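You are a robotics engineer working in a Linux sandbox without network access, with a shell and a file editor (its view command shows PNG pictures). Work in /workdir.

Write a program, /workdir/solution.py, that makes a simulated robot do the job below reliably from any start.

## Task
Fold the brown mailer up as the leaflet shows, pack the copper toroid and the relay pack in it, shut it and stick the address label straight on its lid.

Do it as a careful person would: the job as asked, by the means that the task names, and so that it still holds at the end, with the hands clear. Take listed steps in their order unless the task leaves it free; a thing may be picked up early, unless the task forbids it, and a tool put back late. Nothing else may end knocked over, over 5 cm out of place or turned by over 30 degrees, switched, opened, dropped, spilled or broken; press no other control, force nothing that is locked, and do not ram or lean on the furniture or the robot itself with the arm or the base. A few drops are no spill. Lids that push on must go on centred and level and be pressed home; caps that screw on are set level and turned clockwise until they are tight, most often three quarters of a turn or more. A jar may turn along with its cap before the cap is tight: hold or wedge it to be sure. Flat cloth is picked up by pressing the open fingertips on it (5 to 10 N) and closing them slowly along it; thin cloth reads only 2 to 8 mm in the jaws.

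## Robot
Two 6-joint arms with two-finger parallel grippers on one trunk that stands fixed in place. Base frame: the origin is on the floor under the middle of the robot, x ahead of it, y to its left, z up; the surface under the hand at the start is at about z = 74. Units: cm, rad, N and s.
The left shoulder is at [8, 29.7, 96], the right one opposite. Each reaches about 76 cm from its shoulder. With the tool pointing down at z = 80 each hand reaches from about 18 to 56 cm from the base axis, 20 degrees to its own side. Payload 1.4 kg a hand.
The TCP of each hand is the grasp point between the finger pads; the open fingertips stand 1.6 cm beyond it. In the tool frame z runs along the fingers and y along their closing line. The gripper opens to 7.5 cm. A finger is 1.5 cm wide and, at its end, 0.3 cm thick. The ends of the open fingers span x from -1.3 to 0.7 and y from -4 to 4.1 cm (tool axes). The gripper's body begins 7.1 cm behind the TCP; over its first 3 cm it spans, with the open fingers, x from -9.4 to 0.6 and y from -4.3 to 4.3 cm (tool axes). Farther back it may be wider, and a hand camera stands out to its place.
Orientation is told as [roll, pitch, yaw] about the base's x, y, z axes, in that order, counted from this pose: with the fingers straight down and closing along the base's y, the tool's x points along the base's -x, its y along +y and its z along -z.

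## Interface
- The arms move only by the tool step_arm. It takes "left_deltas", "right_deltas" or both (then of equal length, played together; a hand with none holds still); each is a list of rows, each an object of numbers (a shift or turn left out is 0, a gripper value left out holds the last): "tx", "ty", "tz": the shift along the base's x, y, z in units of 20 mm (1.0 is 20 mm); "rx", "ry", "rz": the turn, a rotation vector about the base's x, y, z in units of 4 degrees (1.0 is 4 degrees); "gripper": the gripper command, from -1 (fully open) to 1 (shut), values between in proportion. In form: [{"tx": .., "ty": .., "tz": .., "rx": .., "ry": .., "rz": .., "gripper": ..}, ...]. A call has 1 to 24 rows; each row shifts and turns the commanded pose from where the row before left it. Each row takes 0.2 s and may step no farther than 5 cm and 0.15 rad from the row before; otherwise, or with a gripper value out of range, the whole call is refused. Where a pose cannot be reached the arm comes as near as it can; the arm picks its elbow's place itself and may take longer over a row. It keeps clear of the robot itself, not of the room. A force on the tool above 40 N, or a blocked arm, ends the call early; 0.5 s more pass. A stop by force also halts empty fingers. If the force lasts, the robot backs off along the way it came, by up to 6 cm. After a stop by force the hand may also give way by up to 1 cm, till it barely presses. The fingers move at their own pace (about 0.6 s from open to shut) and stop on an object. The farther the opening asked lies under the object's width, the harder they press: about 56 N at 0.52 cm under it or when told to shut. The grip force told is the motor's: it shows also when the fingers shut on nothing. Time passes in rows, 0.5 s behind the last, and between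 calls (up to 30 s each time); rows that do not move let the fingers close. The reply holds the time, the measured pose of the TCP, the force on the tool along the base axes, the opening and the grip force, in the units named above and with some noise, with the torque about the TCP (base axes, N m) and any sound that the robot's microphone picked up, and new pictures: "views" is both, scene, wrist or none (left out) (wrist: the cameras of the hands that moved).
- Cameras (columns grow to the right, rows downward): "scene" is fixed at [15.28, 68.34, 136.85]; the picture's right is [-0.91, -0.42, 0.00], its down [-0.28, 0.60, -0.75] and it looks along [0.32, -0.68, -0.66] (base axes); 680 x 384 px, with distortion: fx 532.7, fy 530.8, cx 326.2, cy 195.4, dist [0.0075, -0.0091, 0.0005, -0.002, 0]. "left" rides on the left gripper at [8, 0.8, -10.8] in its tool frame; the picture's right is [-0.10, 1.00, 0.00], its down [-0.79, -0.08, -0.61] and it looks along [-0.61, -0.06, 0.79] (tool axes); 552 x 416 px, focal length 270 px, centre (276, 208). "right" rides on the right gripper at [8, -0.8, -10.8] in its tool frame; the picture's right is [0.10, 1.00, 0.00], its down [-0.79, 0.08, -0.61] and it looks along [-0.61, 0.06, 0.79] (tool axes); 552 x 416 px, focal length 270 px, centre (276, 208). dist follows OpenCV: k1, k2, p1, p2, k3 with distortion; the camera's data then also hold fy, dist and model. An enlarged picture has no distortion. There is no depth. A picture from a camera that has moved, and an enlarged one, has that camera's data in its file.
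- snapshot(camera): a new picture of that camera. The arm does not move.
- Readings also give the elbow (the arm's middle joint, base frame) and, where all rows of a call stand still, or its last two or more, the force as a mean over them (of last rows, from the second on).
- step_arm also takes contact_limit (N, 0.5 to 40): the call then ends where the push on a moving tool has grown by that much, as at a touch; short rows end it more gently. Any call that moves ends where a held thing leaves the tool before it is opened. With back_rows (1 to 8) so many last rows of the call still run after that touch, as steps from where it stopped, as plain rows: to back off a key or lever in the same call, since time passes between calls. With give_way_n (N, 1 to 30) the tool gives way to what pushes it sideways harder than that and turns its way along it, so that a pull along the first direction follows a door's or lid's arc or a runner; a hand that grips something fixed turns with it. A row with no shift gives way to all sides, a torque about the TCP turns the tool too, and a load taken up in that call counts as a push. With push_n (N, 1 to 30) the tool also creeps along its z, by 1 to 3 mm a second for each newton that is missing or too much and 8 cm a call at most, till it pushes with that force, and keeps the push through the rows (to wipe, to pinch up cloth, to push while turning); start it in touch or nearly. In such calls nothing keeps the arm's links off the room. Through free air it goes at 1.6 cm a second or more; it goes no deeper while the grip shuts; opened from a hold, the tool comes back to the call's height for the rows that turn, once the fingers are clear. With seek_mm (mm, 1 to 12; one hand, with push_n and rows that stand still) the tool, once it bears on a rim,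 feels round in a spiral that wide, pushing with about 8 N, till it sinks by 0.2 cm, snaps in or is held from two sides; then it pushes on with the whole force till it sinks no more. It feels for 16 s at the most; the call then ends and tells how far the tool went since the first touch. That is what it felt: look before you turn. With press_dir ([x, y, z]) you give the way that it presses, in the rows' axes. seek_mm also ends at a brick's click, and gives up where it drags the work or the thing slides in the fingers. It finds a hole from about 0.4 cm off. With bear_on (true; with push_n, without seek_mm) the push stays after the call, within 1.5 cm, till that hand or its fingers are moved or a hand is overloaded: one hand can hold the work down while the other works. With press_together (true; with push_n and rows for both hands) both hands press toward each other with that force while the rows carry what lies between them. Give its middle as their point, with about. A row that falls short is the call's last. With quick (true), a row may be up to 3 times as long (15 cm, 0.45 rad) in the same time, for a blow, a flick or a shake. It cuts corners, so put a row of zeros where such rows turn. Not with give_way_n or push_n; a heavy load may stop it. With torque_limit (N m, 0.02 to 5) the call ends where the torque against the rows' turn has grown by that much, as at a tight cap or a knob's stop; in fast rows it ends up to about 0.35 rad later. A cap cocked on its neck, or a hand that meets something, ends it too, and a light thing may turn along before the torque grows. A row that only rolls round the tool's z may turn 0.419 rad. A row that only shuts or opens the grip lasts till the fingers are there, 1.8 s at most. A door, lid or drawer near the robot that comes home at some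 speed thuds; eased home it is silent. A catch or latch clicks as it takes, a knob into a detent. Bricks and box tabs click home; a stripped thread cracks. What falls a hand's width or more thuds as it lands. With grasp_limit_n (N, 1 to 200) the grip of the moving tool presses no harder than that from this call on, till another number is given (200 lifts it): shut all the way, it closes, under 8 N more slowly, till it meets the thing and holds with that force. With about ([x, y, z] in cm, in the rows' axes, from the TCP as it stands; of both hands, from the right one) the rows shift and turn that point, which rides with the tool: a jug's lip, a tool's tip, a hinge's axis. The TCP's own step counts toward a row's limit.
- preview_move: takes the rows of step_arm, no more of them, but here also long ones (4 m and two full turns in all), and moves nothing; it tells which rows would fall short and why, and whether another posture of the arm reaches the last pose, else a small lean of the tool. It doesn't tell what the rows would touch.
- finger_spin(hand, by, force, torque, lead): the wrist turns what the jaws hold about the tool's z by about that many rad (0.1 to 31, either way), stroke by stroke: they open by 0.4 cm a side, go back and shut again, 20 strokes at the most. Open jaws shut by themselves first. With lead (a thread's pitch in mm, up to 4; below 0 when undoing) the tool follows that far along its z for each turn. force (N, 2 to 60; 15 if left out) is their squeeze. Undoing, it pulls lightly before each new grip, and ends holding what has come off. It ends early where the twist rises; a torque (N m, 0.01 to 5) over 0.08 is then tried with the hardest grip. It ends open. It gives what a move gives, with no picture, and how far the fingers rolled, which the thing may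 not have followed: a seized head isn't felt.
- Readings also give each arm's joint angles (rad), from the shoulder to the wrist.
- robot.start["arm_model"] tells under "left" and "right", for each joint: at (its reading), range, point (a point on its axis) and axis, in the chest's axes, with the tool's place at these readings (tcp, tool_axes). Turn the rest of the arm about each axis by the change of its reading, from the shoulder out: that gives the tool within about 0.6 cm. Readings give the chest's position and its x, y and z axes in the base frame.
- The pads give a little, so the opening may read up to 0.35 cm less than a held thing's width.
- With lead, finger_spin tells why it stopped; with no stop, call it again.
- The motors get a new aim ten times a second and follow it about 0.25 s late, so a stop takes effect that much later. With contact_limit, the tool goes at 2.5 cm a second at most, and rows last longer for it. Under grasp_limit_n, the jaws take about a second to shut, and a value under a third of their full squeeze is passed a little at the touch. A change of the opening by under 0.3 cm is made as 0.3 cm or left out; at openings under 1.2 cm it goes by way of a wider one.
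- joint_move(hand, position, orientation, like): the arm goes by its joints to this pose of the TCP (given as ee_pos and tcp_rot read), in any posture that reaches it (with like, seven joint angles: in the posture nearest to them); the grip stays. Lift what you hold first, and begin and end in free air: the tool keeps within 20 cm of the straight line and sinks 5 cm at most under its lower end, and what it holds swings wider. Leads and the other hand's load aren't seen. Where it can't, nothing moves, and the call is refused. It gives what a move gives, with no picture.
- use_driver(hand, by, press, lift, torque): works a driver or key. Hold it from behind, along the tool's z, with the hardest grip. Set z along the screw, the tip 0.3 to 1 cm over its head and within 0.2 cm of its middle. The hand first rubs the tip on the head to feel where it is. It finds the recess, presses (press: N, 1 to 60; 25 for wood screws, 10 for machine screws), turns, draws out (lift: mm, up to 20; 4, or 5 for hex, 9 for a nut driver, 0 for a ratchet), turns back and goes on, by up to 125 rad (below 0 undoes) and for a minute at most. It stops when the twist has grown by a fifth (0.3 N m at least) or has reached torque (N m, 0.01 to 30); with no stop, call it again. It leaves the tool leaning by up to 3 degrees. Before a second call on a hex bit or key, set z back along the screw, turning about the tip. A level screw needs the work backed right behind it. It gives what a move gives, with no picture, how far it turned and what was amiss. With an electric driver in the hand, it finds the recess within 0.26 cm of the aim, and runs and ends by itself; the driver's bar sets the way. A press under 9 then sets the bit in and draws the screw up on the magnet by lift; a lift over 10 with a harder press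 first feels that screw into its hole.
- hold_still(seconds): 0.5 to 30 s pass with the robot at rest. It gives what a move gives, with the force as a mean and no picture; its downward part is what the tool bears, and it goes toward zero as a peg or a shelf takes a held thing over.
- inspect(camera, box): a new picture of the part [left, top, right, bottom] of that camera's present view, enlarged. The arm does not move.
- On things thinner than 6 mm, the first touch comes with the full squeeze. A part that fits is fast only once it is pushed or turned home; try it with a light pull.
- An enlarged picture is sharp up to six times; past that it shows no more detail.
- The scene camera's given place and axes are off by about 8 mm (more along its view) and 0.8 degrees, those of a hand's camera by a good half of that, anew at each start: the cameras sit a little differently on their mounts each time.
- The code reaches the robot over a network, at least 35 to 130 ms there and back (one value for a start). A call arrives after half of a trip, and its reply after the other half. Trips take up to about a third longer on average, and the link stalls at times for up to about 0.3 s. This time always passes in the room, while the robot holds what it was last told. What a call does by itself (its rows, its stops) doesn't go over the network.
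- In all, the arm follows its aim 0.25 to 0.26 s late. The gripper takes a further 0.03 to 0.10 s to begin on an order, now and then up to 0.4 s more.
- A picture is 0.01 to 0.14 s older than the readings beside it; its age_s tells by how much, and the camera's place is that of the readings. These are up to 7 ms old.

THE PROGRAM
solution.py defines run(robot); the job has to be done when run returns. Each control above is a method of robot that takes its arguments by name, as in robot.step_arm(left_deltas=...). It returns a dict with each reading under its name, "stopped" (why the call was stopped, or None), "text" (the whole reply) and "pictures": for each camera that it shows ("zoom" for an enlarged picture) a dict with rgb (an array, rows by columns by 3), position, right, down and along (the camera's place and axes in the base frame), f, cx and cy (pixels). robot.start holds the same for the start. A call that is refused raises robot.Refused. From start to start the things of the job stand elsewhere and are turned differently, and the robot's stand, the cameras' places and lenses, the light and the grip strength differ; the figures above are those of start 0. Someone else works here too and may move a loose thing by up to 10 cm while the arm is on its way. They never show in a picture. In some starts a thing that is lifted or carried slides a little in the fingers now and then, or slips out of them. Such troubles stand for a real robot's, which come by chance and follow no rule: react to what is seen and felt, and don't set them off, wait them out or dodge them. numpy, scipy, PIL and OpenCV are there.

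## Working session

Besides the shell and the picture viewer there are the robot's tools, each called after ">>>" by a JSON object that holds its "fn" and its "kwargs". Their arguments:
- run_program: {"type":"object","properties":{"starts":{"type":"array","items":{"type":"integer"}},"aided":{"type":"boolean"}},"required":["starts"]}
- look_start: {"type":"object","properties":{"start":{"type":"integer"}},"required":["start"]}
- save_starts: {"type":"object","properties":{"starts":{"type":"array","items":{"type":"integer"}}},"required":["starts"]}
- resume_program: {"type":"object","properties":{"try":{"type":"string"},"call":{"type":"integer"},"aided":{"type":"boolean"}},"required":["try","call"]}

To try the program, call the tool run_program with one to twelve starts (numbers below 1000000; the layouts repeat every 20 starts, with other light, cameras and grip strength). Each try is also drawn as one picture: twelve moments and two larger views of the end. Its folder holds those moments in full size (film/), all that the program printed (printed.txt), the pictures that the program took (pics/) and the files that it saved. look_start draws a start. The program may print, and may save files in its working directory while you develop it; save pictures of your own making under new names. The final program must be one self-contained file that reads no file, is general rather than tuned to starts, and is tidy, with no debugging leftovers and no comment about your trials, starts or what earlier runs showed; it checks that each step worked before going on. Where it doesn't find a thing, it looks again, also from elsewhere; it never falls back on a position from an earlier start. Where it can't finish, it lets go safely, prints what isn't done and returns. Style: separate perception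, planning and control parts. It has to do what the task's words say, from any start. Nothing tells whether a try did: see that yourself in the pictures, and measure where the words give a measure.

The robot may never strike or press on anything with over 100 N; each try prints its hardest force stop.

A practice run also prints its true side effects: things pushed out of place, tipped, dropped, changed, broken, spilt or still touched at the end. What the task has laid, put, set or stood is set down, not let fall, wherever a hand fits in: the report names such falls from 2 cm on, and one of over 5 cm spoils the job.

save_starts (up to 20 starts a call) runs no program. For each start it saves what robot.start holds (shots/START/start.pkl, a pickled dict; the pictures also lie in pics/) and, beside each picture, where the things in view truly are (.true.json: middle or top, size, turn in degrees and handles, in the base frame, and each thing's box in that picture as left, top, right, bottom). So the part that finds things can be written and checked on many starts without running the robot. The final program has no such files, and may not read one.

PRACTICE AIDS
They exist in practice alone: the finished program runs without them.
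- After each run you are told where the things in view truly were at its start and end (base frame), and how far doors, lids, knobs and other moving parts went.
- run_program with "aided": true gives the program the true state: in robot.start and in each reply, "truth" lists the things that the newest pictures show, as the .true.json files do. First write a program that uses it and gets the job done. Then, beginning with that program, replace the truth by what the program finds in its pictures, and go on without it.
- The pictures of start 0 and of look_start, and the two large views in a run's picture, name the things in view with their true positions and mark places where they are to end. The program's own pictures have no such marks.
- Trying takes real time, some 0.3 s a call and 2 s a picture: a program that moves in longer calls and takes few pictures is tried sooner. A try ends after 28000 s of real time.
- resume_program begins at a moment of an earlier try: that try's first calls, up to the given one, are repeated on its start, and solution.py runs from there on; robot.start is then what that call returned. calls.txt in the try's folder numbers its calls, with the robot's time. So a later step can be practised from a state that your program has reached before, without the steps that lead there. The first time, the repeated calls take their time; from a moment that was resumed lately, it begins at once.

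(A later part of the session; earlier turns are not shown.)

```bash
cd /workdir && cat src/40_control.py src/50_folding.py
```

```text
# ---------------------------------------------------------------- control

JOINT_SLACK = rad([0.06, 0.07, 0.08, 0.15, 0.15, 0.4])
JOINT_FRICTION = rad([0.4, 1.2, 1.0, 0.75, 0.8, 0.8])  # how far each joint trails its command


class Arm:
    """One arm: turns true tool poses into commands, with its errors and friction allowed for."""

    def __init__(self, start, hand, belief):
        self.hand, self.belief = hand, belief
        self.kinematics = Kinematics(start, hand)
        self.drive, self.trim, self.lead, self.q = np.zeros(6), np.zeros(6), np.zeros(6), None
        self.friction = np.array([JOINT_FRICTION, JOINT_FRICTION])
        self.width = OPEN
        self.read(start)
        self.command = self.reading
        self.aim = self.sent = self.q
        self.nominal_mount = self.mount = inv(self.reading) @ Picture(start["pictures"][hand], hand).read

    def read(self, reply):
        self.reading, self.q_before = read_pose(reply, self.hand), self.q
        self.q = self.kinematics.solve(self.reading, self.kinematics.angles(reply))[0]
        self.opening = reply[self.hand + "_grip_width"]

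    def basis(self, q):
        return error_basis(self.kinematics, q, self.drive)

    def true_pose(self, q):
        return twisted(self.kinematics.chain(q)[0], self.belief.arm_error(self.hand, self.basis(q)))

    @property
    def tool(self):
        return self.true_pose(self.q)

    @property
    def goal(self):
        return self.true_pose(self.aim)

    @property
    def miss(self):
        """How far the fingertips are from their aim."""
        tips = [[0, s * self.width / 2, TIP] for s in (-1, 1)]
        read, aimed = (apply(self.kinematics.chain(q)[0], tips) for q in (self.q, self.aim))
        return np.linalg.norm(read - aimed, axis=1).max()

    def joints_for(self, target, seed):
        """Joint readings at which the tool is truly at the target, and the miss in cm."""
        q = seed
        for _ in range(2):
            error = self.belief.arm_error(self.hand, self.basis(q))
            q, miss = self.kinematics.solve(twisted(target, -error), q)
        return q, miss

    def learn_friction(self):
        """After a move in free air: takes each joint's lag as its friction in that direction."""
        lag = (self.sent - self.q) * np.sign(self.drive)
        moved = (np.abs(self.drive) > 0.99) & (np.abs(self.q - self.q_before) > rad(0.15))
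        side, joint = (self.drive > 0).astype(int)[moved], np.flatnonzero(moved)
        self.friction[side, joint] = np.clip(lag[moved], 0.2 * JOINT_FRICTION[moved], 2 * JOINT_FRICTION[moved])

    def correct(self):
        """Sets the leads so that the next row takes out what is left of the last move's error."""
        error = self.aim - self.q
        off = np.abs(error) > JOINT_SLACK
        onward = off & (error * self.drive > 0)
        self.trim = np.where(onward, np.clip(self.trim + 0.9 * error, -JOINT_FRICTION * 1.5, JOINT_FRICTION * 1.5),
                             np.where(off, 0, self.trim))
        self.drive = np.where(off, np.sign(error), self.drive)

    def row(self, q, force=None, at=None):
        """The next command on the way to these joint angles, while pushing with a force."""
        lead = np.zeros(6) if force is None else self.kinematics.lead(q, force, at)
        drive = np.clip(self.drive + (q - self.aim + 0.2 * (lead - self.lead)) / rad(0.05), -1, 1)
        self.trim = np.where(drive * self.drive > 0, self.trim, 0) * np.exp(-np.abs(q - self.aim) / rad(15))
        self.drive, self.aim, self.lead = drive, q, lead
        q = q + 0.8 * drive * np.where(drive > 0, self.friction[1], self.friction[0]) + self.trim + lead
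        self.sent = q
        target = self.kinematics.chain(np.clip(q, *(self.kinematics.limits + [0.004, -0.004]).T))[0]
        distance, angle = gap(self.command, target)
        target = blend(self.command, target, min(1.0, 4.9 / max(distance, 1e-9), 0.148 / max(angle, 1e-9)))
        shift = (target[:3, 3] - self.command[:3, 3]) / 2
        turn = deg(rotvec(target[:3, :3] @ self.command[:3, :3].T)) / 4
        self.command = target
        row = dict(zip(("tx", "ty", "tz", "rx", "ry", "rz"), map(float, np.r_[shift, turn])))
        row["gripper"] = float(np.clip(1 - 2 * self.width / OPEN, -1, 1))
        return row


class Rig:
    """The robot: both arms and the cameras."""

    def __init__(self, robot):
        self.robot, self.belief = robot, Belief()
        self.arms = {hand: Arm(robot.start, hand, self.belief) for hand in HANDS}
        self.room = Room({hand: arm.kinematics for hand, arm in self.arms.items()})
        self.reply = robot.start

    def send(self, rows, **options):
        self.reply = self.robot.step_arm(**{hand + "_deltas": r for hand, r in rows.items()}, **options)
        for arm in self.arms.values():
            arm.read(self.reply)
        if "out of reach" in self.reply["text"]:
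            raise Trouble("a move fell short")
        if self.reply["stopped"]:
            print("stopped:", self.reply["stopped"])
            for hand in rows:
                self.arms[hand].command, self.arms[hand].aim = self.arms[hand].reading, self.arms[hand].q
        return not self.reply["stopped"]

    def play(self, paths, **options):
        """Plays lists of steps, one for each hand, together."""
        count = max(map(len, paths.values()))
        for first in range(0, count, 24):
            rows = {hand: [] for hand in paths}
            for i in range(first, min(first + 24, count)):
                for hand, path in paths.items():
                    arm, step = self.arms[hand], path[min(i, len(path) - 1)]
                    q, miss = arm.joints_for(step.target, arm.aim)
                    if miss > 0.3:
                        raise Trouble(f"out of the {hand} arm's reach")
                    arm.width = arm.width if step.width is None else step.width
                    rows[hand].append(arm.row(q, step.force, step.at))
            if not self.send(rows, **options):
                return False
        return True

    def line(self, start, end, speed=2.5, **step):
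        distance, angle = gap(start, end)
        count = max(1, math.ceil(max(distance / speed, angle / min(0.1, speed * 0.06))))
        return [Step(blend(start, end, (i + 1) / count), **step) for i in range(count)]

    def go(self, speed=2.5, width=None, force=None, rest=0, **targets):
        """Straight moves of one or both hands."""
        return self.play({hand: self.line(self.arms[hand].goal, target, speed, width=width, force=force)
                          + [Step(target, width, force)] * rest for hand, target in targets.items()})

    def follow(self, route, widths):
        """Moves through a list of joint angles for each hand, at the greatest allowed pace."""
        paths = {hand: [] for hand in HANDS}
        for start, end in zip(route, route[1:]):
            for stage in sweep(self.room, start, end, 3.8, 0.12):
                for hand in HANDS:
                    paths[hand].append(Step(stage[hand], widths.get(hand)))
        moved = [hand for hand in HANDS if hand in widths or any(np.any(way[hand] != route[0][hand]) for way in route)]
        return self.play({hand: paths[hand] for hand in moved})

    def travel(self, widths=None, **targets):
        """Takes one or both hands through free air to these poses."""
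        card = apply(self.belief.box, mailer_points(self.belief.angles))
        jaws = {hand: (widths or {}).get(hand, arm.width) for hand, arm in self.arms.items()}
        route = plan_route(self.room, {hand: arm.goal for hand, arm in self.arms.items()}, targets, jaws, card)
        if not self.follow(route, widths or {}):
            raise Trouble("a hand met something on its way")

    def settle(self, *hands, within=0.08, tries=4):
        """In free air: corrects the hands until their fingertips are where they were sent."""
        for attempt in range(tries):
            arms = [self.arms[hand] for hand in hands if self.arms[hand].miss > within]
            if not arms:
                break
            for arm in arms:
                if attempt:
                    arm.correct()
                else:
                    arm.learn_friction()
                    arm.trim = np.zeros(6)
            self.send({arm.hand: [arm.row(arm.aim) for _ in range(2)] for arm in arms})

    def wrap_picture(self, data, source):
        picture = Picture(data, source)
        if source != "scene":
            arm = self.arms[source]
            picture.tool, picture.basis, picture.mount = arm.reading, arm.basis(arm.q), arm.mount
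        self.belief.place_camera(picture)
        return picture

    def picture(self, source, box=None):
        if box is None:
            return self.wrap_picture(self.robot.snapshot(camera=source)["pictures"][source], source)
        reply = self.robot.inspect(camera=source, box=[int(v) for v in box])
        return self.wrap_picture(reply["pictures"]["zoom"], source)
# ---------------------------------------------------------------- control: working on the card


class Bench:
    """Both hands at work on the mailer."""

    def __init__(self, rig):
        self.rig, self.belief, self.room, self.arms = rig, rig.belief, rig.room, rig.arms

    def play(self, frame, options=None, **paths):
        if not self.rig.play({hand: [step.within(frame) for step in path] for hand, path in paths.items()}, **options or {}):
            raise Trouble("a hand was stopped")

    def standing_card(self, frame, without=None):
        """Points of the panels that stand clear of the table."""
        points = mailer_points(self.belief.angles, [name for name in PANEL_NAMES if not without or name not in family(without)])
        return apply(frame, points[points[:, 2] > 0.6])

    def nudged(self, shift, turn):
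        """Notes that the mailer may have slid by so many cm and degrees."""
        self.belief.loosen("box", [shift, shift, 0, 0, 0, rad(turn)])

    def look(self, *hands):
        for hand in hands:
            self.belief.hand_moved(hand)
        return fit_mailer(self.belief, [self.rig.picture(hand) for hand in hands], (20, 12, 8, 5, 3, 3))

    def choose(self, ways, name):
        frame = self.belief.box
        card = self.standing_card(frame, name)
        plan = next((way for way in ways if way.fits(self.room, frame, card)), None)
        if plan is None:
            raise Trouble(f"no room to fold the {name}")
        return plan

    def drag(self, goal):
        """Slides the blank to a new place."""
        start, card = self.belief.box, self.standing_card(np.eye(4))
        plan = next((way for way in drags(start, goal, self.belief.angles) if way.fits(self.room, card)), None)
        if plan is None:
            raise Trouble("no room to slide the mailer")
        at = lambda hand, share: plan.tool(hand, plan.holds[hand], share)
        self.rig.travel(dict.fromkeys(HANDS, 0), **{hand: raised(plan.holds[hand], 1.5) for hand in HANDS})
        ways = {hand: at(hand, 1)[:3, 3] - at(hand, 0)[:3, 3] for hand in HANDS}
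        count = math.ceil(max(np.linalg.norm(way) for way in ways.values()) / 0.9)
        pulls = {hand: 3 * way / max(np.linalg.norm(way), 1) - Z * plan.PRESS for hand, way in ways.items()}
        self.rig.play({hand: touch_down(plan.holds[hand], plan.PRESS) + [
            Step(at(hand, (i + 1) / count), force=pulls[hand]) for i in range(count)] for hand in HANDS})
        lags = lambda: {hand: (apply(at(hand, 1), [0, 0, TIP]) - self.tip(hand, np.eye(4))) * [1, 1, 0] for hand in HANDS}
        pulls = {hand: pulls[hand] + 2 * lag for hand, lag in lags().items()}
        self.rig.play({hand: [Step(at(hand, 1), force=pulls[hand])] * 2 for hand in HANDS})
        lag = np.mean(list(lags().values()), 0)
        self.let_go(*HANDS)
        self.belief.mean[self.belief.part["box"][[0, 1, 5]]] = [*(goal[:2, 3] - lag[:2]), math.atan2(goal[1, 0], goal[0, 0])]
        self.nudged(0.6, 3)
        self.look(*HANDS)

    def tip(self, hand, frame, own=(0, 0, TIP)):
        """Where a point of the tool is, in the mailer's frame."""
        return apply(inv(frame) @ self.arms[hand].tool, own)

    def stand_on(self, plan, frame, start, at):
        """Touches down gently; returns the press to ask for so that the force read comes to the plan's."""
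        gentle = plan.PRESS - 7
        self.play(frame, **{plan.hand: touch_down(start, gentle, at)})
        return float(np.clip(plan.PRESS + gentle - self.rig.reply[plan.hand + "_wrist_force"][2], gentle, plan.PRESS + 2))

    def catch_edge(self, plan, frame):
        """Levels the two fingertips by trial until shutting them catches a flat edge; returns the tool's pose."""
        hand, tilt = plan.hand, rad(-0.7)
        self.rig.go(speed=1, **{hand: frame @ raised(plan.start(0, tilt), 0.7)})
        self.rig.settle(hand, within=0.06)
        press = self.stand_on(plan, frame, plan.start(0, tilt), plan.middle)
        opened = self.tip(hand, frame)
        for _ in range(8):
            step = lambda width: Step(plan.start(0, tilt), width, -Z * press, plan.middle)
            self.play(frame, dict(grasp_limit_n=13), **{hand: [step(6.0)] * 5})
            drift = (self.tip(hand, frame) - opened) @ plan.edge.out
            print('   tilt %.1f w %.2f f %.1f drift %.2f' % (deg(tilt), self.arms[hand].opening, self.rig.reply[hand + '_finger_force'], drift), self.rig.reply[hand + '_wrist_force'],
                  self.tip(hand, frame, plan.catching)[2].round(2), self.tip(hand, frame, plan.standing)[2].round(2))
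            if self.arms[hand].opening > 6.55:
                break
            tilt += rad(0.6 if drift > 0 else -0.9)
            self.play(frame, **{hand: [step(OPEN)] * 2})
        return plan.start(0, tilt), press

    def pinch(self, plan):
        """Raises a panel's edge with one hand."""
        hand, name, other = plan.hand, plan.edge.name, OTHER[plan.hand]
        self.rig.travel({hand: OPEN}, **{hand: self.belief.box @ raised(plan.start(0), 3.5), other: rest_pose(other)})
        self.look(hand)
        frame, angle = self.belief.box, max(self.belief.angles[name], 0)
        rolls = np.linspace(0, plan.roll, math.ceil(plan.roll / rad(2.5)) + 1)
        if angle < rad(4):
            start, press = self.catch_edge(plan, frame)
            path = plan.rolling(start, rolls[1:], press + 2)
        else:
            start = plan.start(angle, rad(0.7))
            self.rig.go(speed=1, **{hand: frame @ raised(start, 0.7)})
            press = self.stand_on(plan, frame, start, plan.standing)
            path = plan.rolling(start, [0, 0, 0], press) + plan.rolling(start, rolls, press + 2)
        self.play(frame, dict(grasp_limit_n=13), **{hand: path})
        self.note("rolled", plan, frame)
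        end = path[-1]
        self.play(frame, dict(grasp_limit_n=200), **{hand: [Step(end.target, OPEN, end.force * k, end.at) for k in (1, 1, 0.5, 0)]
                                                     + [Step(raised(end.target, z)) for z in (0.5, 1.5, 3)]})
        self.nudged(0.4, 2)
        self.belief.expect(name, deg(angle) + 12, 8)
        self.look(hand)

    def fold_over(self, plan, end, dwell=0):
        """Pushes a raised panel over to an angle, so that its crease takes a set."""
        hand, holder, edge, frame = plan.hand, OTHER[plan.hand], plan.edge, self.belief.box
        start = self.belief.angles[edge.name]
        depth = min(plan.DEPTH, edge.length * math.sin(start) - 0.4)
        self.rig.travel(dict.fromkeys(HANDS, 0), **{hand: frame @ plan.tool(start, -1.5, 1.0), holder: frame @ raised(plan.hold, 2)})
        path = [Step(plan.tool(start, depth * k, beyond)) for k, beyond in ((0, 0.9), (1, 0.9), (1, 0.7), (1, 0.4), (1, 0.1))]
        path += [Step(plan.tool(start, depth), force=-edge.out * push) for push in (1.5, 3)]
        self.play(frame, **{hand: path, holder: [Step(raised(plan.hold, 1))] + touch_down(plan.hold, PRESS)})
        angles = np.r_[np.arange(deg(start) + 5, 55, 5), np.arange(max(60, deg(start) + 5), end, 9), end]
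        extra = 0.0
        for part in np.split(angles, np.searchsorted(angles, [65, 100, 130])):
            path = [Step(plan.tool(rad(a), depth), force=edge.direction(rad(a + 90)) * edge.moment / (edge.length - depth)
                         - edge.out * (np.interp(a, [30, 70], [3, 0]) + extra * math.sin(rad(a))) - Z * np.interp(a, [140, 175], [0, 5]))
                    for a in part]
            if path:
                self.play(frame, **{hand: path})
                lag = self.tip(hand, frame, plan.corner) - apply(path[-1].target, plan.corner)
                extra += 1.5 * (lag @ edge.out) * (part[-1] > 80)
                print('   at', part[-1], 'lag', lag @ edge.out, lag[2], {AB(AL(n)): v for n, v in peek(self.rig, edge.hinge, 12).items() if abs(v) > 1.5})
        if dwell:
            self.rig.robot.hold_still(seconds=dwell)
        self.note("folded", plan, frame)
        path = [Step(plan.tool(rad(a), depth)) for a in np.arange(end - 14, 75, -14)]
        self.play(frame, **{hand: path + [Step(pose(edge.out * 0.5 * k + Z * 0.9 * k) @ path[-1].target) for k in (1, 2, 3)]})
        self.nudged(0.2, 1)
        self.belief.expect(edge.name, 0.56 * end, 7)

    def let_go(self, *hands, height=3):
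        goals = {hand: self.arms[hand].goal for hand in hands}
        self.rig.play({hand: [Step(goal, force=-Z * press) for press in (5, 0)] + [Step(raised(goal, z)) for z in (0.5, 1.5, height)]
                       for hand, goal in goals.items()})

    def crease(self, name, end, dwell=0):
        for _ in range(5):
            if self.belief.angles[name] > rad(16):
                break
            self.pinch(self.choose(pinches(name), name))
        else:
            raise Trouble(f"the {name} did not come up")
        plan = self.choose(folds(name), name)
        self.fold_over(plan, end, dwell)
        self.let_go(OTHER[plan.hand])
        self.look(*HANDS)

    def note(self, *_):
        pass
```

```bash
cd /workdir && cat src/20_belief.py exp/dev.py exp/skills.py exp/e32.py last.sh build.py
```

```text
# ---------------------------------------------------------------- perception: cameras and estimation


class Picture:
    """An undistorted picture with its pinhole model and the pose that the robot reads for it."""

    def __init__(self, data, source):
        self.source = source
        self.f, self.centre = data["f"], vec(data["cx"] - 0.5, data["cy"] - 0.5)
        self.rgb = np.ascontiguousarray(data["rgb"])
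        if np.any(data.get("dist", 0)):
            matrix = lambda fy: np.array([[self.f, 0, self.centre[0]], [0, fy, self.centre[1]], [0, 0, 1]])
            self.rgb = cv2.undistort(self.rgb, matrix(data["fy"]), np.array(data["dist"]), None, matrix(self.f))
        axes = np.array([data["right"], data["down"], data["along"]]).T
        self.read = pose(data["position"], Rotation.from_matrix(axes).as_matrix())
        self.pose = self.read
        self.size = vec(*self.rgb.shape[1::-1])
        self.smooth = cv2.GaussianBlur(self.rgb.astype(np.float32), (0, 0), 0.7) + 4
        self.warmth = 1 - self.smooth[..., 2] / self.smooth[..., 0]

    def project(self, points):
        local = apply(inv(self.pose), points)
        return local[..., :2] / np.maximum(local[..., 2:], 1e-3) * self.f + self.centre

    def rays(self, pixels):
        flat = (np.asarray(pixels, float) - self.centre) / self.f
        return np.concatenate([flat, np.ones_like(flat[..., :1])], -1) @ self.pose[:3, :3].T

    def on_level(self, pixels, height):
        """Where the rays of these pixels meet a level plane."""
        rays = self.rays(pixels)
        return self.pose[:3, 3] + rays * (height - self.pose[2, 3]) / rays[..., 2:]

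    def gradients(self, points, normals):
        """How the pixel of each point moves along its normal as the point moves in the room."""
        local = apply(inv(self.pose), points)
        along = -np.sum(normals * local[:, :2], 1) / local[:, 2]
        return (np.c_[normals, along] * self.f / local[:, 2:]) @ self.pose[:3, :3].T


def sample(image, pixels, border=0.0):
    pixels = pixels.astype(np.float32)
    return cv2.remap(image, pixels[..., 0], pixels[..., 1], cv2.INTER_LINEAR, borderValue=[border] * 3)


def twisted(t, twist):
    """A pose shifted, and turned about its own origin, along the base's axes."""
    return pose(t[:3, 3] + twist[:3], rot(twist[3:]) @ t[:3, :3])


def gravity_torques(tool, points, axes):
    """Rough torque (N m) that the links' weight puts on each joint."""
    centres = [points[0], (points[1] + points[2]) / 2, (points[2] + points[3]) / 2, points[4], points[5],
               apply(tool, [-4.4, 0, -10])]
    weights = vec(0, 1.4, 1.0, 0.45, 0.4, 0.7) * 0.0981
    return vec(*[np.cross(weights[j:] @ (np.array(centres[j:]) - points[j]), -Z) @ axes[j] for j in range(6)])


def error_basis(kinematics, q, drive):
    """Twists of the true tool against the read one, a column for each unknown of unit variance:
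    joint offsets, the tool's seat, sag, play (drive: each joint's last direction) and the arm's footing."""
    tool, points, axes = kinematics.chain(q)
    joints = np.vstack([np.cross(axes, tool[:3, 3] - points).T, axes.T]) * rad(1)
    seat = np.kron(np.diag([0.4, rad(1.5)]), tool[:3, :3])
    sag = joints * gravity_torques(tool, points, axes) * vec(0, 0.1, 0.1, 1, 1, 0)
    shift = np.eye(6, 3) * 0.3
    lean = np.vstack([np.cross(np.eye(3), tool[:3, 3] - points[0]).T, np.eye(3)]) * rad(0.6)
    return np.hstack([joints * 1.5, seat, sag[:, 1:5], joints * drive * 0.15, shift, lean])


class Belief:
    """Gaussian estimate of both arms' errors, the scene camera's error and the mailer's state."""

    SIZES = {"left": 28, "right": 28, "left jitter": 6, "right jitter": 6, "scene": 6, "box": 6,
             "hinges": len(HINGES)}
    JITTER = np.r_[[0.06] * 3, [rad(0.17)] * 3]

    def __init__(self):
        ends = np.cumsum(list(self.SIZES.values()))
        self.part = {name: np.arange(end - size, end) for (name, size), end in zip(self.SIZES.items(), ends)}
        self.mean = np.zeros(ends[-1])
        self.cov = np.eye(ends[-1])
        self.reset("scene", 0, np.r_[[0.9] * 3, [rad(0.8)] * 3])
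        for hand in HANDS:
            self.hand_moved(hand)

    def reset(self, part, mean, sigma):
        index = self.part[part] if isinstance(part, str) else np.atleast_1d(part)
        self.mean[index] = mean
        self.cov[index, :] = self.cov[:, index] = 0
        self.cov[index, index] = np.square(sigma)

    def loosen(self, part, sigma):
        index = self.part[part] if isinstance(part, str) else np.atleast_1d(part)
        self.cov[index, index] += np.square(sigma)

    def hand_moved(self, hand):
        self.reset(hand + " jitter", 0, self.JITTER)

    def hinge(self, name):
        return self.part["hinges"][HINGES.index(name)]

    def set_flat(self, position, yaw, sigma):
        self.reset("box", np.r_[position[:2], TABLE_Z, 0, 0, yaw], [sigma, sigma, 0.02, 1e-3, 1e-3, sigma / 15])
        self.reset("hinges", 0, 2e-3)

    def expect(self, name, angle, sigma):
        self.reset(self.hinge(name), rad(angle), rad(sigma))

    @property
    def box(self):
        state = self.mean[self.part["box"]]
        return pose(state[:3], rot(np.r_[state[3:5], 0]) @ rot(Z * state[5]))

    @property
    def angles(self):
        return dict(zip(HINGES, self.mean[self.part["hinges"]]))

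    def arm_error(self, hand, basis):
        return basis @ self.mean[self.part[hand]] + self.mean[self.part[hand + " jitter"]]

    def place_camera(self, picture):
        """Sets the picture's true pose; returns its twist's Jacobian and the point that it turns about."""
        jacobian = np.zeros((6, len(self.mean)))
        if picture.source == "scene":
            picture.pose = twisted(picture.read, self.mean[self.part["scene"]])
            jacobian[:, self.part["scene"]] = np.eye(6)
            return jacobian, picture.pose[:3, 3]
        tool = twisted(picture.tool, self.arm_error(picture.source, picture.basis))
        picture.pose = tool @ picture.mount
        jacobian[:, self.part[picture.source]] = picture.basis
        jacobian[:, self.part[picture.source + " jitter"]] = np.eye(6)
        return jacobian, tool[:3, 3]

    def copy(self):
        other = Belief()
        other.mean, other.cov = self.mean.copy(), self.cov.copy()
        return other


class Outline:
    """Points along the edges of the mailer's panels."""

    def __init__(self, spacing=0.4):
        points, outward, panel = [], [], []
        for index, (_, _, _, corners) in enumerate(PANELS.values()):
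            for a, b in zip(corners, np.roll(corners, -1, 0)):
                count = max(1, int(np.linalg.norm(b - a) / spacing))
                points += [a + (b - a) * (i + 0.5) / count for i in range(count)]
                outward += [np.cross(unit(b - a), Z)] * count
                panel += [index] * count
        self.points, self.outward, self.panel = np.array(points), np.array(outward), np.array(panel)
        self.carries = np.zeros((len(PANELS), len(HINGES)))
        for index, name in enumerate(PANEL_NAMES):
            while name != "base":
                self.carries[index, HINGES.index(name)] = 1
                name = PANELS[name][0]

    @staticmethod
    def first_hit(poses, eye, targets):
        """Share of the way from the eye to each target at which a panel is met first (inf for none)."""
        nearest = np.full(len(targets), np.inf)
        for t, (_, _, _, corners) in zip(poses, PANELS.values()):
            back = inv(t)
            start, way = apply(back, eye), (targets - eye) @ back[:3, :3].T
            share = (CARD / 2 - start[2]) / np.where(np.abs(way[:, 2]) < 1e-9, 1e-9, way[:, 2])
            hit = (share > 0) & inside_polygon(corners, start + share[:, None] * way)
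            nearest = np.where(hit, np.minimum(nearest, share), nearest)
        return nearest

    def placed(self, belief):
        box = belief.box
        local = panel_poses(belief.angles)
        poses = np.array([box @ local[name] for name in PANEL_NAMES])
        own = poses[self.panel]
        points = np.einsum("nij,nj->ni", own[:, :3, :3], self.points) + own[:, :3, 3]
        return poses, points, np.einsum("nij,nj->ni", own[:, :3, :3], self.outward), own[:, :3, 2]

    def jacobian(self, belief, poses, chosen, points, gradients):
        """Rows for residuals with these gradients, over the mailer's part of the state."""
        rows = np.zeros((len(points), len(belief.mean)))
        rows[:, belief.part["box"]] = np.c_[gradients, np.cross(points - poses[0, :3, 3], gradients)]
        for j, name in enumerate(HINGES):
            _, pivot, axis, _ = PANELS[name]
            t = poses[j + 1]
            lever = np.cross(points - apply(t, pivot), gradients) @ (t[:3, :3] @ axis)
            rows[:, belief.hinge(name)] = lever * self.carries[self.panel[chosen], j]
        return rows


OUTLINE = Outline()


def silhouette_matches(picture, poses, points, outward, faces, reach):
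    """Pairs the mailer's silhouette with steps from card to a paler ground in the picture."""
    eye = picture.pose[:3, 3]
    pixels = picture.project(points)
    tangents = picture.project(points + 0.05 * np.cross(faces, outward)) - pixels
    normals = tangents[:, ::-1] * [1, -1] / (np.linalg.norm(tangents, axis=1, keepdims=True) + 1e-9)
    normals *= np.sign(np.sum(normals * (picture.project(points + 0.05 * outward) - pixels), 1))[:, None]
    chosen = np.flatnonzero(np.all((pixels > 3) & (pixels < picture.size - 4), 1))
    scale = picture.f / np.linalg.norm(points - eye, axis=1)
    for beyond in (0.1, 0.5):
        probes = eye + picture.rays(pixels[chosen] + normals[chosen] * beyond * scale[chosen, None])
        chosen = chosen[np.isinf(Outline.first_hit(poses, eye, probes))]
    if len(chosen) < 3:
        return chosen[:0], np.zeros((0, 2)), np.zeros((0, 2))
    pixels, normals = pixels[chosen], normals[chosen]
    steps = np.arange(-reach - 2, reach + 2.1, 0.5)
    lines = pixels[:, None] + normals[:, None] * steps[None, :, None]
    warmth = sample(picture.warmth, lines, np.nan)
    dark = sample(cv2.dilate((picture.smooth.max(2) < 75).astype(np.float32), np.ones((5, 5))), lines, 1.0) > 0
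    drop = np.nan_to_num(warmth[:, :-4] - warmth[:, 4:]) * ~(dark[:, :-4] | dark[:, 4:]) * (warmth[:, 4:] < 0.3)
    steps, rows = steps[2:-2], np.arange(len(chosen))
    best = np.clip(np.argmax(drop * np.exp(-0.5 * (steps / reach) ** 2), 1), 2, len(steps) - 3)
    near = np.maximum(np.stack([drop[rows, best + k] for k in range(-2, 3)], 1), 0)
    offsets = steps[best] + 0.5 * (near @ np.arange(-2, 3)) / (near.sum(1) + 1e-9)
    good = (drop[rows, best] > 0.07) & ~dark[:, dark.shape[1] // 2]
    return chosen[good], normals[good], (pixels + normals * offsets[:, None])[good]


def fit_mailer(belief, pictures, reaches=(30, 20, 12, 8, 5, 3, 3)):
    """Updates the belief from these pictures; returns the number of edge points that agree."""
    prior, precision = belief.mean.copy(), np.linalg.inv(belief.cov)
    for reach in reaches:
        poses, points, outward, faces = OUTLINE.placed(belief)
        rows, misses = [], []
        for picture in pictures:
            camera, pivot = belief.place_camera(picture)
            chosen, normals, targets = silhouette_matches(picture, poses, points, outward, faces, reach)
            gradients = picture.gradients(points[chosen], normals)
            rows.append(OUTLINE.jacobian(belief, poses, chosen, points[chosen], gradients)
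                        - np.c_[gradients, np.cross(points[chosen] - pivot, gradients)] @ camera)
            misses.append(np.sum((targets - picture.project(points[chosen])) * normals, 1))
        rows, misses = np.vstack(rows), np.concatenate(misses)
        step, sigma = np.zeros_like(prior), max(reach / 4, 0.8)
        for width in (reach / 2, reach / 4, reach / 5, reach / 5):
            weights = 1 / (1 + ((misses - rows @ step) / width) ** 2) / sigma ** 2
            information = precision + rows.T @ (rows * weights[:, None])
            step = np.linalg.solve(information, rows.T @ (weights * misses) + precision @ (prior - belief.mean))
        belief.mean = belief.mean + step
    belief.cov = np.linalg.inv(information)
    for picture in pictures:
        belief.place_camera(picture)
    return int(np.sum(np.abs(misses - rows @ step) < 1))


def find_fingertips(picture, mount):
    """The camera's mount, shifted so that the open fingertips lie where the picture shows them."""
    corners = np.array([[0.55, s * 3.87, TIP - 0.02] for s in (-1, 1)])
    picture.pose = mount
    bright = picture.smooth.max(2)
    found = []
    for pixel in picture.project(corners):
        radius = 0.085 * picture.f
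        left, top = np.maximum(pixel - radius, 0).astype(int)
        patch = bright[top:int(pixel[1] + radius), left:int(pixel[0] + radius)]
        level = (np.percentile(patch, 3) + np.percentile(patch, 60)) / 2
        _, labels = cv2.connectedComponents((patch < level).astype(np.uint8))
        counts = np.bincount(labels[-1])[1:]
        if not counts.any():
            return None
        rows, columns = np.nonzero(labels == 1 + np.argmax(counts))
        end = rows < rows.min() + 0.005 * picture.f
        found.append(vec(left + columns[end].mean(), top + rows.min() - 0.5))

    def misses(shift):
        picture.pose = pose(shift) @ mount
        return np.r_[(picture.project(corners) - found).ravel(), shift]

    fit = least_squares(misses, np.zeros(3))
    return pose(fit.x) @ mount if np.linalg.norm(fit.x) < 1.5 and np.abs(fit.fun[:4]).max() < 0.015 * picture.f else None
import pickle,time,os
np.set_printoptions(precision=2,suppress=True,linewidth=200)
def down(p,yaw=0,pitch=0,roll=0):
    return pose(p,rot(Z*rad(yaw))@rot(Y*rad(pitch))@rot(X*rad(roll))@TOOL_DOWN)
class Spy:
    """counts calls, keeps the newest truth"""
    def __init__(s,robot,n=0): s.r=robot; s.n=n; s.start=robot.start; s.Refused=robot.Refused; s.truth={}; s.eat(robot.start)
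    def eat(s,r):
        s.fresh={t['name'].replace('brown mailer ',''):t for t in (r.get('truth') or [])}; s.truth.update(s.fresh)
    def __getattr__(s,name):
        def f(**k):
            s.n+=1; r=getattr(s.r,name)(**k); s.eat(r)
            for l in r['text'].split('\n'):
                if name not in('inspect','snapshot') and l.strip() and not l.startswith(('time','left_','right_','chest','truth','picture','stops so far','left joints','right joints')): print('   [%d] %s'%(s.n,l[:260]))
            return r
        return f
def state_of(rig):
    return dict(n=rig.robot.n,mean=rig.belief.mean,cov=rig.belief.cov,start=rig.first,arms={h:{k:v for k,v in a.__dict__.items() if k not in('belief','kinematics')} for h,a in rig.arms.items()},extra=getattr(rig,'extra',{}))
def checkpoint(rig,name):
    pickle.dump(state_of(rig),open(name+'.pkl','wb')); print('CHECKPOINT',name,'call',rig.robot.n)
def make_rig(robot,path=None):
    if path is None:
        rig=Rig(Spy(robot)); rig.first={k:v for k,v in robot.start.items()}; return rig
    st=pickle.load(open('/workdir/runs/'+path+'.pkl','rb')); spy=Spy(robot,st['n']); spy.start=st['start']
    rig=Rig(spy); rig.first=st['start']; rig.belief.mean=st['mean']; rig.belief.cov=st['cov']; rig.extra=st['extra']
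    for h,a in rig.arms.items(): a.__dict__.update(st['arms'][h])
    return rig
def overlay(rig,p,name):
    im=cv2.cvtColor(p.rgb,cv2.COLOR_RGB2BGR).copy(); poses=OUTLINE.placed(rig.belief)[0]
    for t,(_,_,_,c) in zip(poses,PANELS.values()):
        cv2.polylines(im,[(p.project(apply(t,c))*16).astype('i4')],True,(0,255,0),1,cv2.LINE_AA,4)
    cv2.imwrite(name+'.png',im)
def true_box(rig):
    m=rig.robot.truth['brown mailer']; return pose(m['centre'][:2]+[74],rot(Z*rad(m['yaw'])))
SHOT=[0]
def shot(rig,tag='',at=(0,3,3),r=17,hands=()):
    if 'sc' not in rig.__dict__: rig.sc=rig.wrap_picture(rig.first['pictures']['scene'],'scene')
    c=apply(rig.belief.box,at); u=rig.sc.project(c); w=r*rig.sc.f/np.linalg.norm(c-rig.sc.pose[:3,3]); S=rig.sc.size
    p=rig.picture('scene',[max(0,u[0]-w*1.4),max(0,u[1]-w*.8),min(S[0],u[0]+w*1.4),min(S[1],u[1]+w*.8)])
    SHOT[0]+=1; cv2.imwrite('s%02d_%s.png'%(SHOT[0],tag),p.rgb[...,::-1]); fr=dict(rig.robot.fresh)
    for h in hands:
        q=rig.picture(h); cv2.imwrite('s%02d_%s_%s.png'%(SHOT[0],tag,h),q.rgb[...,::-1]); fr.update(rig.robot.fresh)
    m=fr.get('brown mailer',{}); ab=lambda n:''.join(w[0] for w in n.split()) if n not in('lid',) else n
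    print(SHOT[0],tag,m.get('centre'),m.get('yaw'),m.get('tilt'),' '.join('%s=%d'%(ab(n),t['now']) for n,t in sorted(fr.items()) if 'now' in t and abs(t['now'])>.6))
    return p
def terr(rig,h):
    a=rig.arms[h]; return np.r_[a.tool[:3,3]-a.goal[:3,3],deg(rotvec(a.tool[:3,:3]@a.goal[:3,:3].T))]
def calibrate_dev(rig):
    m=rig.robot.truth['brown mailer']; c=np.array(m['centre']); rig.belief.set_flat(c,rad(m['yaw']),.1)
    rig.go(left=down([32,40,96]),right=down([32,-40,96]))
    for h,s in SIDES.items():
        arm=rig.arms[h]; rig.go(**{h:down([36,-s*30,92])})
        p=rig.picture(h,[166,135,386,235]); mt=find_fingertips(p,arm.nominal_mount); print(h,'mount shift',(mt@inv(arm.nominal_mount))[:3,3]); arm.mount=mt
        for d,yaw,pitch,roll in [([5,-10,14],0,0,0),([3,-4,10],50,-25,0),([0,0,10],-20,-25,20),([0,-4,9],30,0,-25),([3,-9,8],80,-10,0),([3,0,8],0,-20,0)]:
            rig.go(**{h:down(c+[d[0],s*d[1],d[2]],s*yaw,pitch,s*roll)},rest=2); rig.belief.hand_moved(h)
            e=terr(rig,h); p=rig.picture(h); t0=arm.tool; n=fit_mailer(rig.belief,[p]); print(h,n,'track',e,'innov',arm.tool[:3,3]-t0[:3,3],deg(gap(arm.tool,t0)[1]).round(2))
        overlay(rig,p,'cal_'+h); rig.go(**{h:down([32,-s*35,94])})
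    p=rig.picture('scene'); print('scene',fit_mailer(rig.belief,[p],(10,6,4,3,3))); overlay(rig,p,'cal_scene'); print(rig.belief.mean[rig.belief.part['box']])

def tp(rig,p,yaw=0,pitch=0,roll=0,at=(0,0,TIP),M=None):
    """tool pose with its point `at` on box-frame point p; yaw 0 = camera toward the front wall; pitch<0: points toward -x_tool side; """
    M=rig.belief.box if M is None else M
    R=M[:3,:3]@rot(Z*rad(90))@down(0,yaw,pitch,roll)[:3,:3]
    return pose(apply(M,p)-R@np.array(at,float),R)
def tipin(rig,h,at=(0,0,TIP),M=None):
    return apply(inv(rig.belief.box if M is None else M)@rig.arms[h].tool,at)

def peek(rig,at=(0,0,2),r=12):
    """true angles only"""
    if 'sc' not in rig.__dict__: rig.sc=rig.wrap_picture(rig.first['pictures']['scene'],'scene')
    c=apply(rig.belief.box,at); u=rig.sc.project(c); w=r*rig.sc.f/np.linalg.norm(c-rig.sc.pose[:3,3]); S=rig.sc.size
    rig.robot.inspect(camera='scene',box=[int(v) for v in (max(0,u[0]-w*1.4),max(0,u[1]-w*.8),min(S[0],u[0]+w*1.4),min(S[1],u[1]+w*.8))])
    return {n:t['now'] for n,t in rig.robot.fresh.items() if 'now' in t}
AL=lambda n:n.replace(' wall top',' top').replace(' lid wing',' wing').replace(' wall','').replace(' flap','')
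AB=lambda n:''.join(w[0] for w in n.replace('wing','g').split()) if ' ' in n else n
class Dev(Bench):
    cheat=True
    def look(s,*hands,tag='look'):
        rig=s.rig; pics=[]; fr={}
        for h in hands:
            rig.belief.hand_moved(h); pics.append(rig.picture(h)); fr.update(rig.robot.fresh)
        SHOT[0]+=1
        pickle.dump(dict(pics=[{k:v for k,v in p.__dict__.items() if k not in('smooth','warmth')} for p in pics],mean=rig.belief.mean,cov=rig.belief.cov,truth=fr),open('k%02d_%s.pkl'%(SHOT[0],tag),'wb'))
        T={AL(n):t['now'] for n,t in fr.items() if 'now' in t}
        if s.cheat:
            for n,v in T.items():
                if n in HINGES and abs(v-deg(rig.belief.angles[n]))>1: rig.belief.expect(n,v,1)
        n=fit_mailer(rig.belief,pics,(20,12,8,5,3,3))
        for p in pics: overlay(rig,p,'s%02d_%s_%s'%(SHOT[0],tag,p.source))
        m=fr.get('brown mailer',{}); b=rig.belief.mean[rig.belief.part['box']]; A=rig.belief.angles
        print(SHOT[0],tag,'n',n,'box %.2f %.2f %.1f'%(b[0],b[1],deg(b[5])),'true',m.get('centre'),m.get('yaw'),m.get('tilt'),' '.join('%s=%d/%d'%(AB(n),v,deg(A.get(n,9))) for n,v in sorted(T.items()) if abs(v)>.6 or abs(A.get(n,9))>.02),'t',rig.reply['time'])
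        return n
    def truth(s,tag='',at=(0,3,3),r=17,hands=()):
        rig=s.rig; shot(rig,tag,at,r,hands); T={AL(n):t['now'] for n,t in rig.robot.fresh.items() if 'now' in t}
        for n,v in T.items():
            if n in HINGES and abs(v-deg(rig.belief.angles[n]))>1: rig.belief.expect(n,v,1)
        return T
    def note(s,tag,plan,frame):
        T={AL(n):v for n,v in peek(s.rig,plan.edge.hinge,7).items()}
        print('  ',tag,plan.edge.name,plan.hand,'true',T.get(plan.edge.name),'w',s.arms[plan.hand].opening,'roll',deg(getattr(plan,'roll',0)).round(),'up',-plan.axes[:,2], 'hold',None if getattr(plan,'hold',None) is None else apply(plan.hold,[0,0,TIP]))
def moved(b,x,y,yaw): b.drag(pose((x,y,74),rot(Z*rad(yaw))))
def raise_(b,name):
    for _ in range(5):
        if b.belief.angles[name]>rad(16): return
        b.pinch(b.choose(pinches(name),name))
def run(robot):
    rig=make_rig(robot,'056_start14/front'); b=Dev(rig); F=rig.belief.box; A0=dict(rig.belief.angles)
    hand='right'; holder='left'
    grip=apply(panel_poses(A0)['right wing'],(7.7+2.1,15.2,CARD/2))
    T0=placed(aimed(Z-Y*math.tan(rad(12)),-Y),grip,(0,0,TIP))
    def ang(tb): return {**A0,'back':rad(tb),'lid':rad(min(0,23-tb))}
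    def step(tb,k=1):
        P=panel_poses(ang(tb)); T=P['lid']@T0
        if tb<23: at=apply(P['lid'],(7.7,15.2,2)); f=12/10.5
        else: at=apply(P['back'],(7.7,7.4,0)); f=20/5.62
        return Step(T,0,P['back'][:3,2]*f*k,apply(inv(T),at))
    stroke=[step(t) for t in (0,23,60,100,143)]
    print(rig.room.allows(hand,[s.within(F) for s in stroke],None))
    card=np.vstack([apply(F,p[p[:,2]>.6]) for p in (mailer_points(ang(t)) for t in (0,60,100,125,143))])
    hold=choose_hold(rig.room,holder,F,press_poses(holder,[(-3,-1.5),(-5,-1.5),(-5,-2.5),(-7,-2.5)],F),-Z*PRESS,stroke,card); print('hold',apply(hold,(0,0,TIP)),-hold[:3,2])
    rig.travel({hand:2.5,holder:0},**{hand:F@T0@pose((0,0,-4.5)),holder:F@raised(hold,2)}); b.look(hand); F=rig.belief.box
    b.play(F,**{hand:rig.line(T0@pose((0,0,-4.5)),T0,1.2)+[Step(T0)]*2}); rig.settle(hand,within=.1)
    b.play(F,dict(grasp_limit_n=200),**{hand:[Step(T0,0)]*5,holder:touch_down(hold,PRESS)}); print('w',rig.arms[hand].opening)
    for seg in (np.arange(3,24,3),np.arange(26,60,4),np.arange(64,100,6),np.arange(106,146,6)):
        b.play(F,**{hand:[step(t) for t in seg]}); e=inv(F)@rig.arms[hand].tool; g=step(seg[-1]).target
        print(seg[-1],'lag',e[:3,3]-g[:3,3],deg(rotvec(e[:3,:3]@g[:3,:3].T)),rig.reply[hand+'_wrist_force']); b.truth('z')
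    robot=rig.robot; robot.hold_still(seconds=8); b.truth('held')
    back=lambda tb,tl: Step(panel_poses({**A0,'back':rad(tb),'lid':rad(tl)})['lid']@T0,0)
    b.play(F,**{hand:[back(143-57*s,-120+55*s) for s in np.linspace(.1,1,10)]}); T=back(86,-65).target
    b.play(F,**{hand:[Step(T,3)]*3+rig.line(T,T@pose((0,0,-5)),1.5)}); b.let_go(holder)
    rig.belief.expect('back',86,5); rig.belief.expect('lid',-65,8); b.truth('free'); b.look(*HANDS); checkpoint(rig,'z')
d=$(ls -d runs/* | tail -1); echo $d; cut -c1-${1:-260} $d/printed.txt
import sys,glob
parts=[open(f).read() for f in sorted(glob.glob('src/*.py'))]
parts+=[open(f).read() for f in sys.argv[1:]]
open('solution.py','w').write('\n\n'.join(p.strip('\n')+'\n' for p in parts))
compile(open('solution.py').read(),'solution.py','exec')
```

```bash
cd /workdir && ls runs/056_start14 | head -60; ls start0/pics; ls *.png v/ 2>/dev/null | head -40
```

```text
calls.txt
film
film.png
front.pkl
k01_look.pkl
k02_look.pkl
k03_look.pkl
k04_look.pkl
k05_look.pkl
k06_look.pkl
k07_look.pkl
k08_look.pkl
k09_look.pkl
k10_look.pkl
k11_look.pkl
k12_look.pkl
k13_look.pkl
k14_look.pkl
k15_look.pkl
k16_look.pkl
k17_look.pkl
k18_look.pkl
k19_look.pkl
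k20_look.pkl
k21_look.pkl
left_wing.pkl
pics
printed.txt
right_wing.pkl
s01_look_right.png
s02_look_right.png
s03_look_right.png
s04_look_right.png
s05_look_right.png
s06_look_right.png
s07_look_right.png
s08_look_right.png
s09_look_right.png
s10_look_right.png
s11_look_right.png
s12_look_right.png
s13_look_left.png
s13_look_right.png
s14_look_left.png
s14_look_right.png
s15_look_left.png
s15_look_right.png
s16_look_left.png
s16_look_right.png
s17_look_left.png
s18_look_left.png
s19_look_left.png
s20_look_left.png
s21_look_left.png
s21_look_right.png
s22_done.png
solution.py
tuck.pkl
000_left.json
000_left.png
000_right.json
000_right.png
000_scene.json
000_scene.png
v/:
a.jpg
a.png
b.jpg
m0.jpg
m1.jpg
rect.png
```

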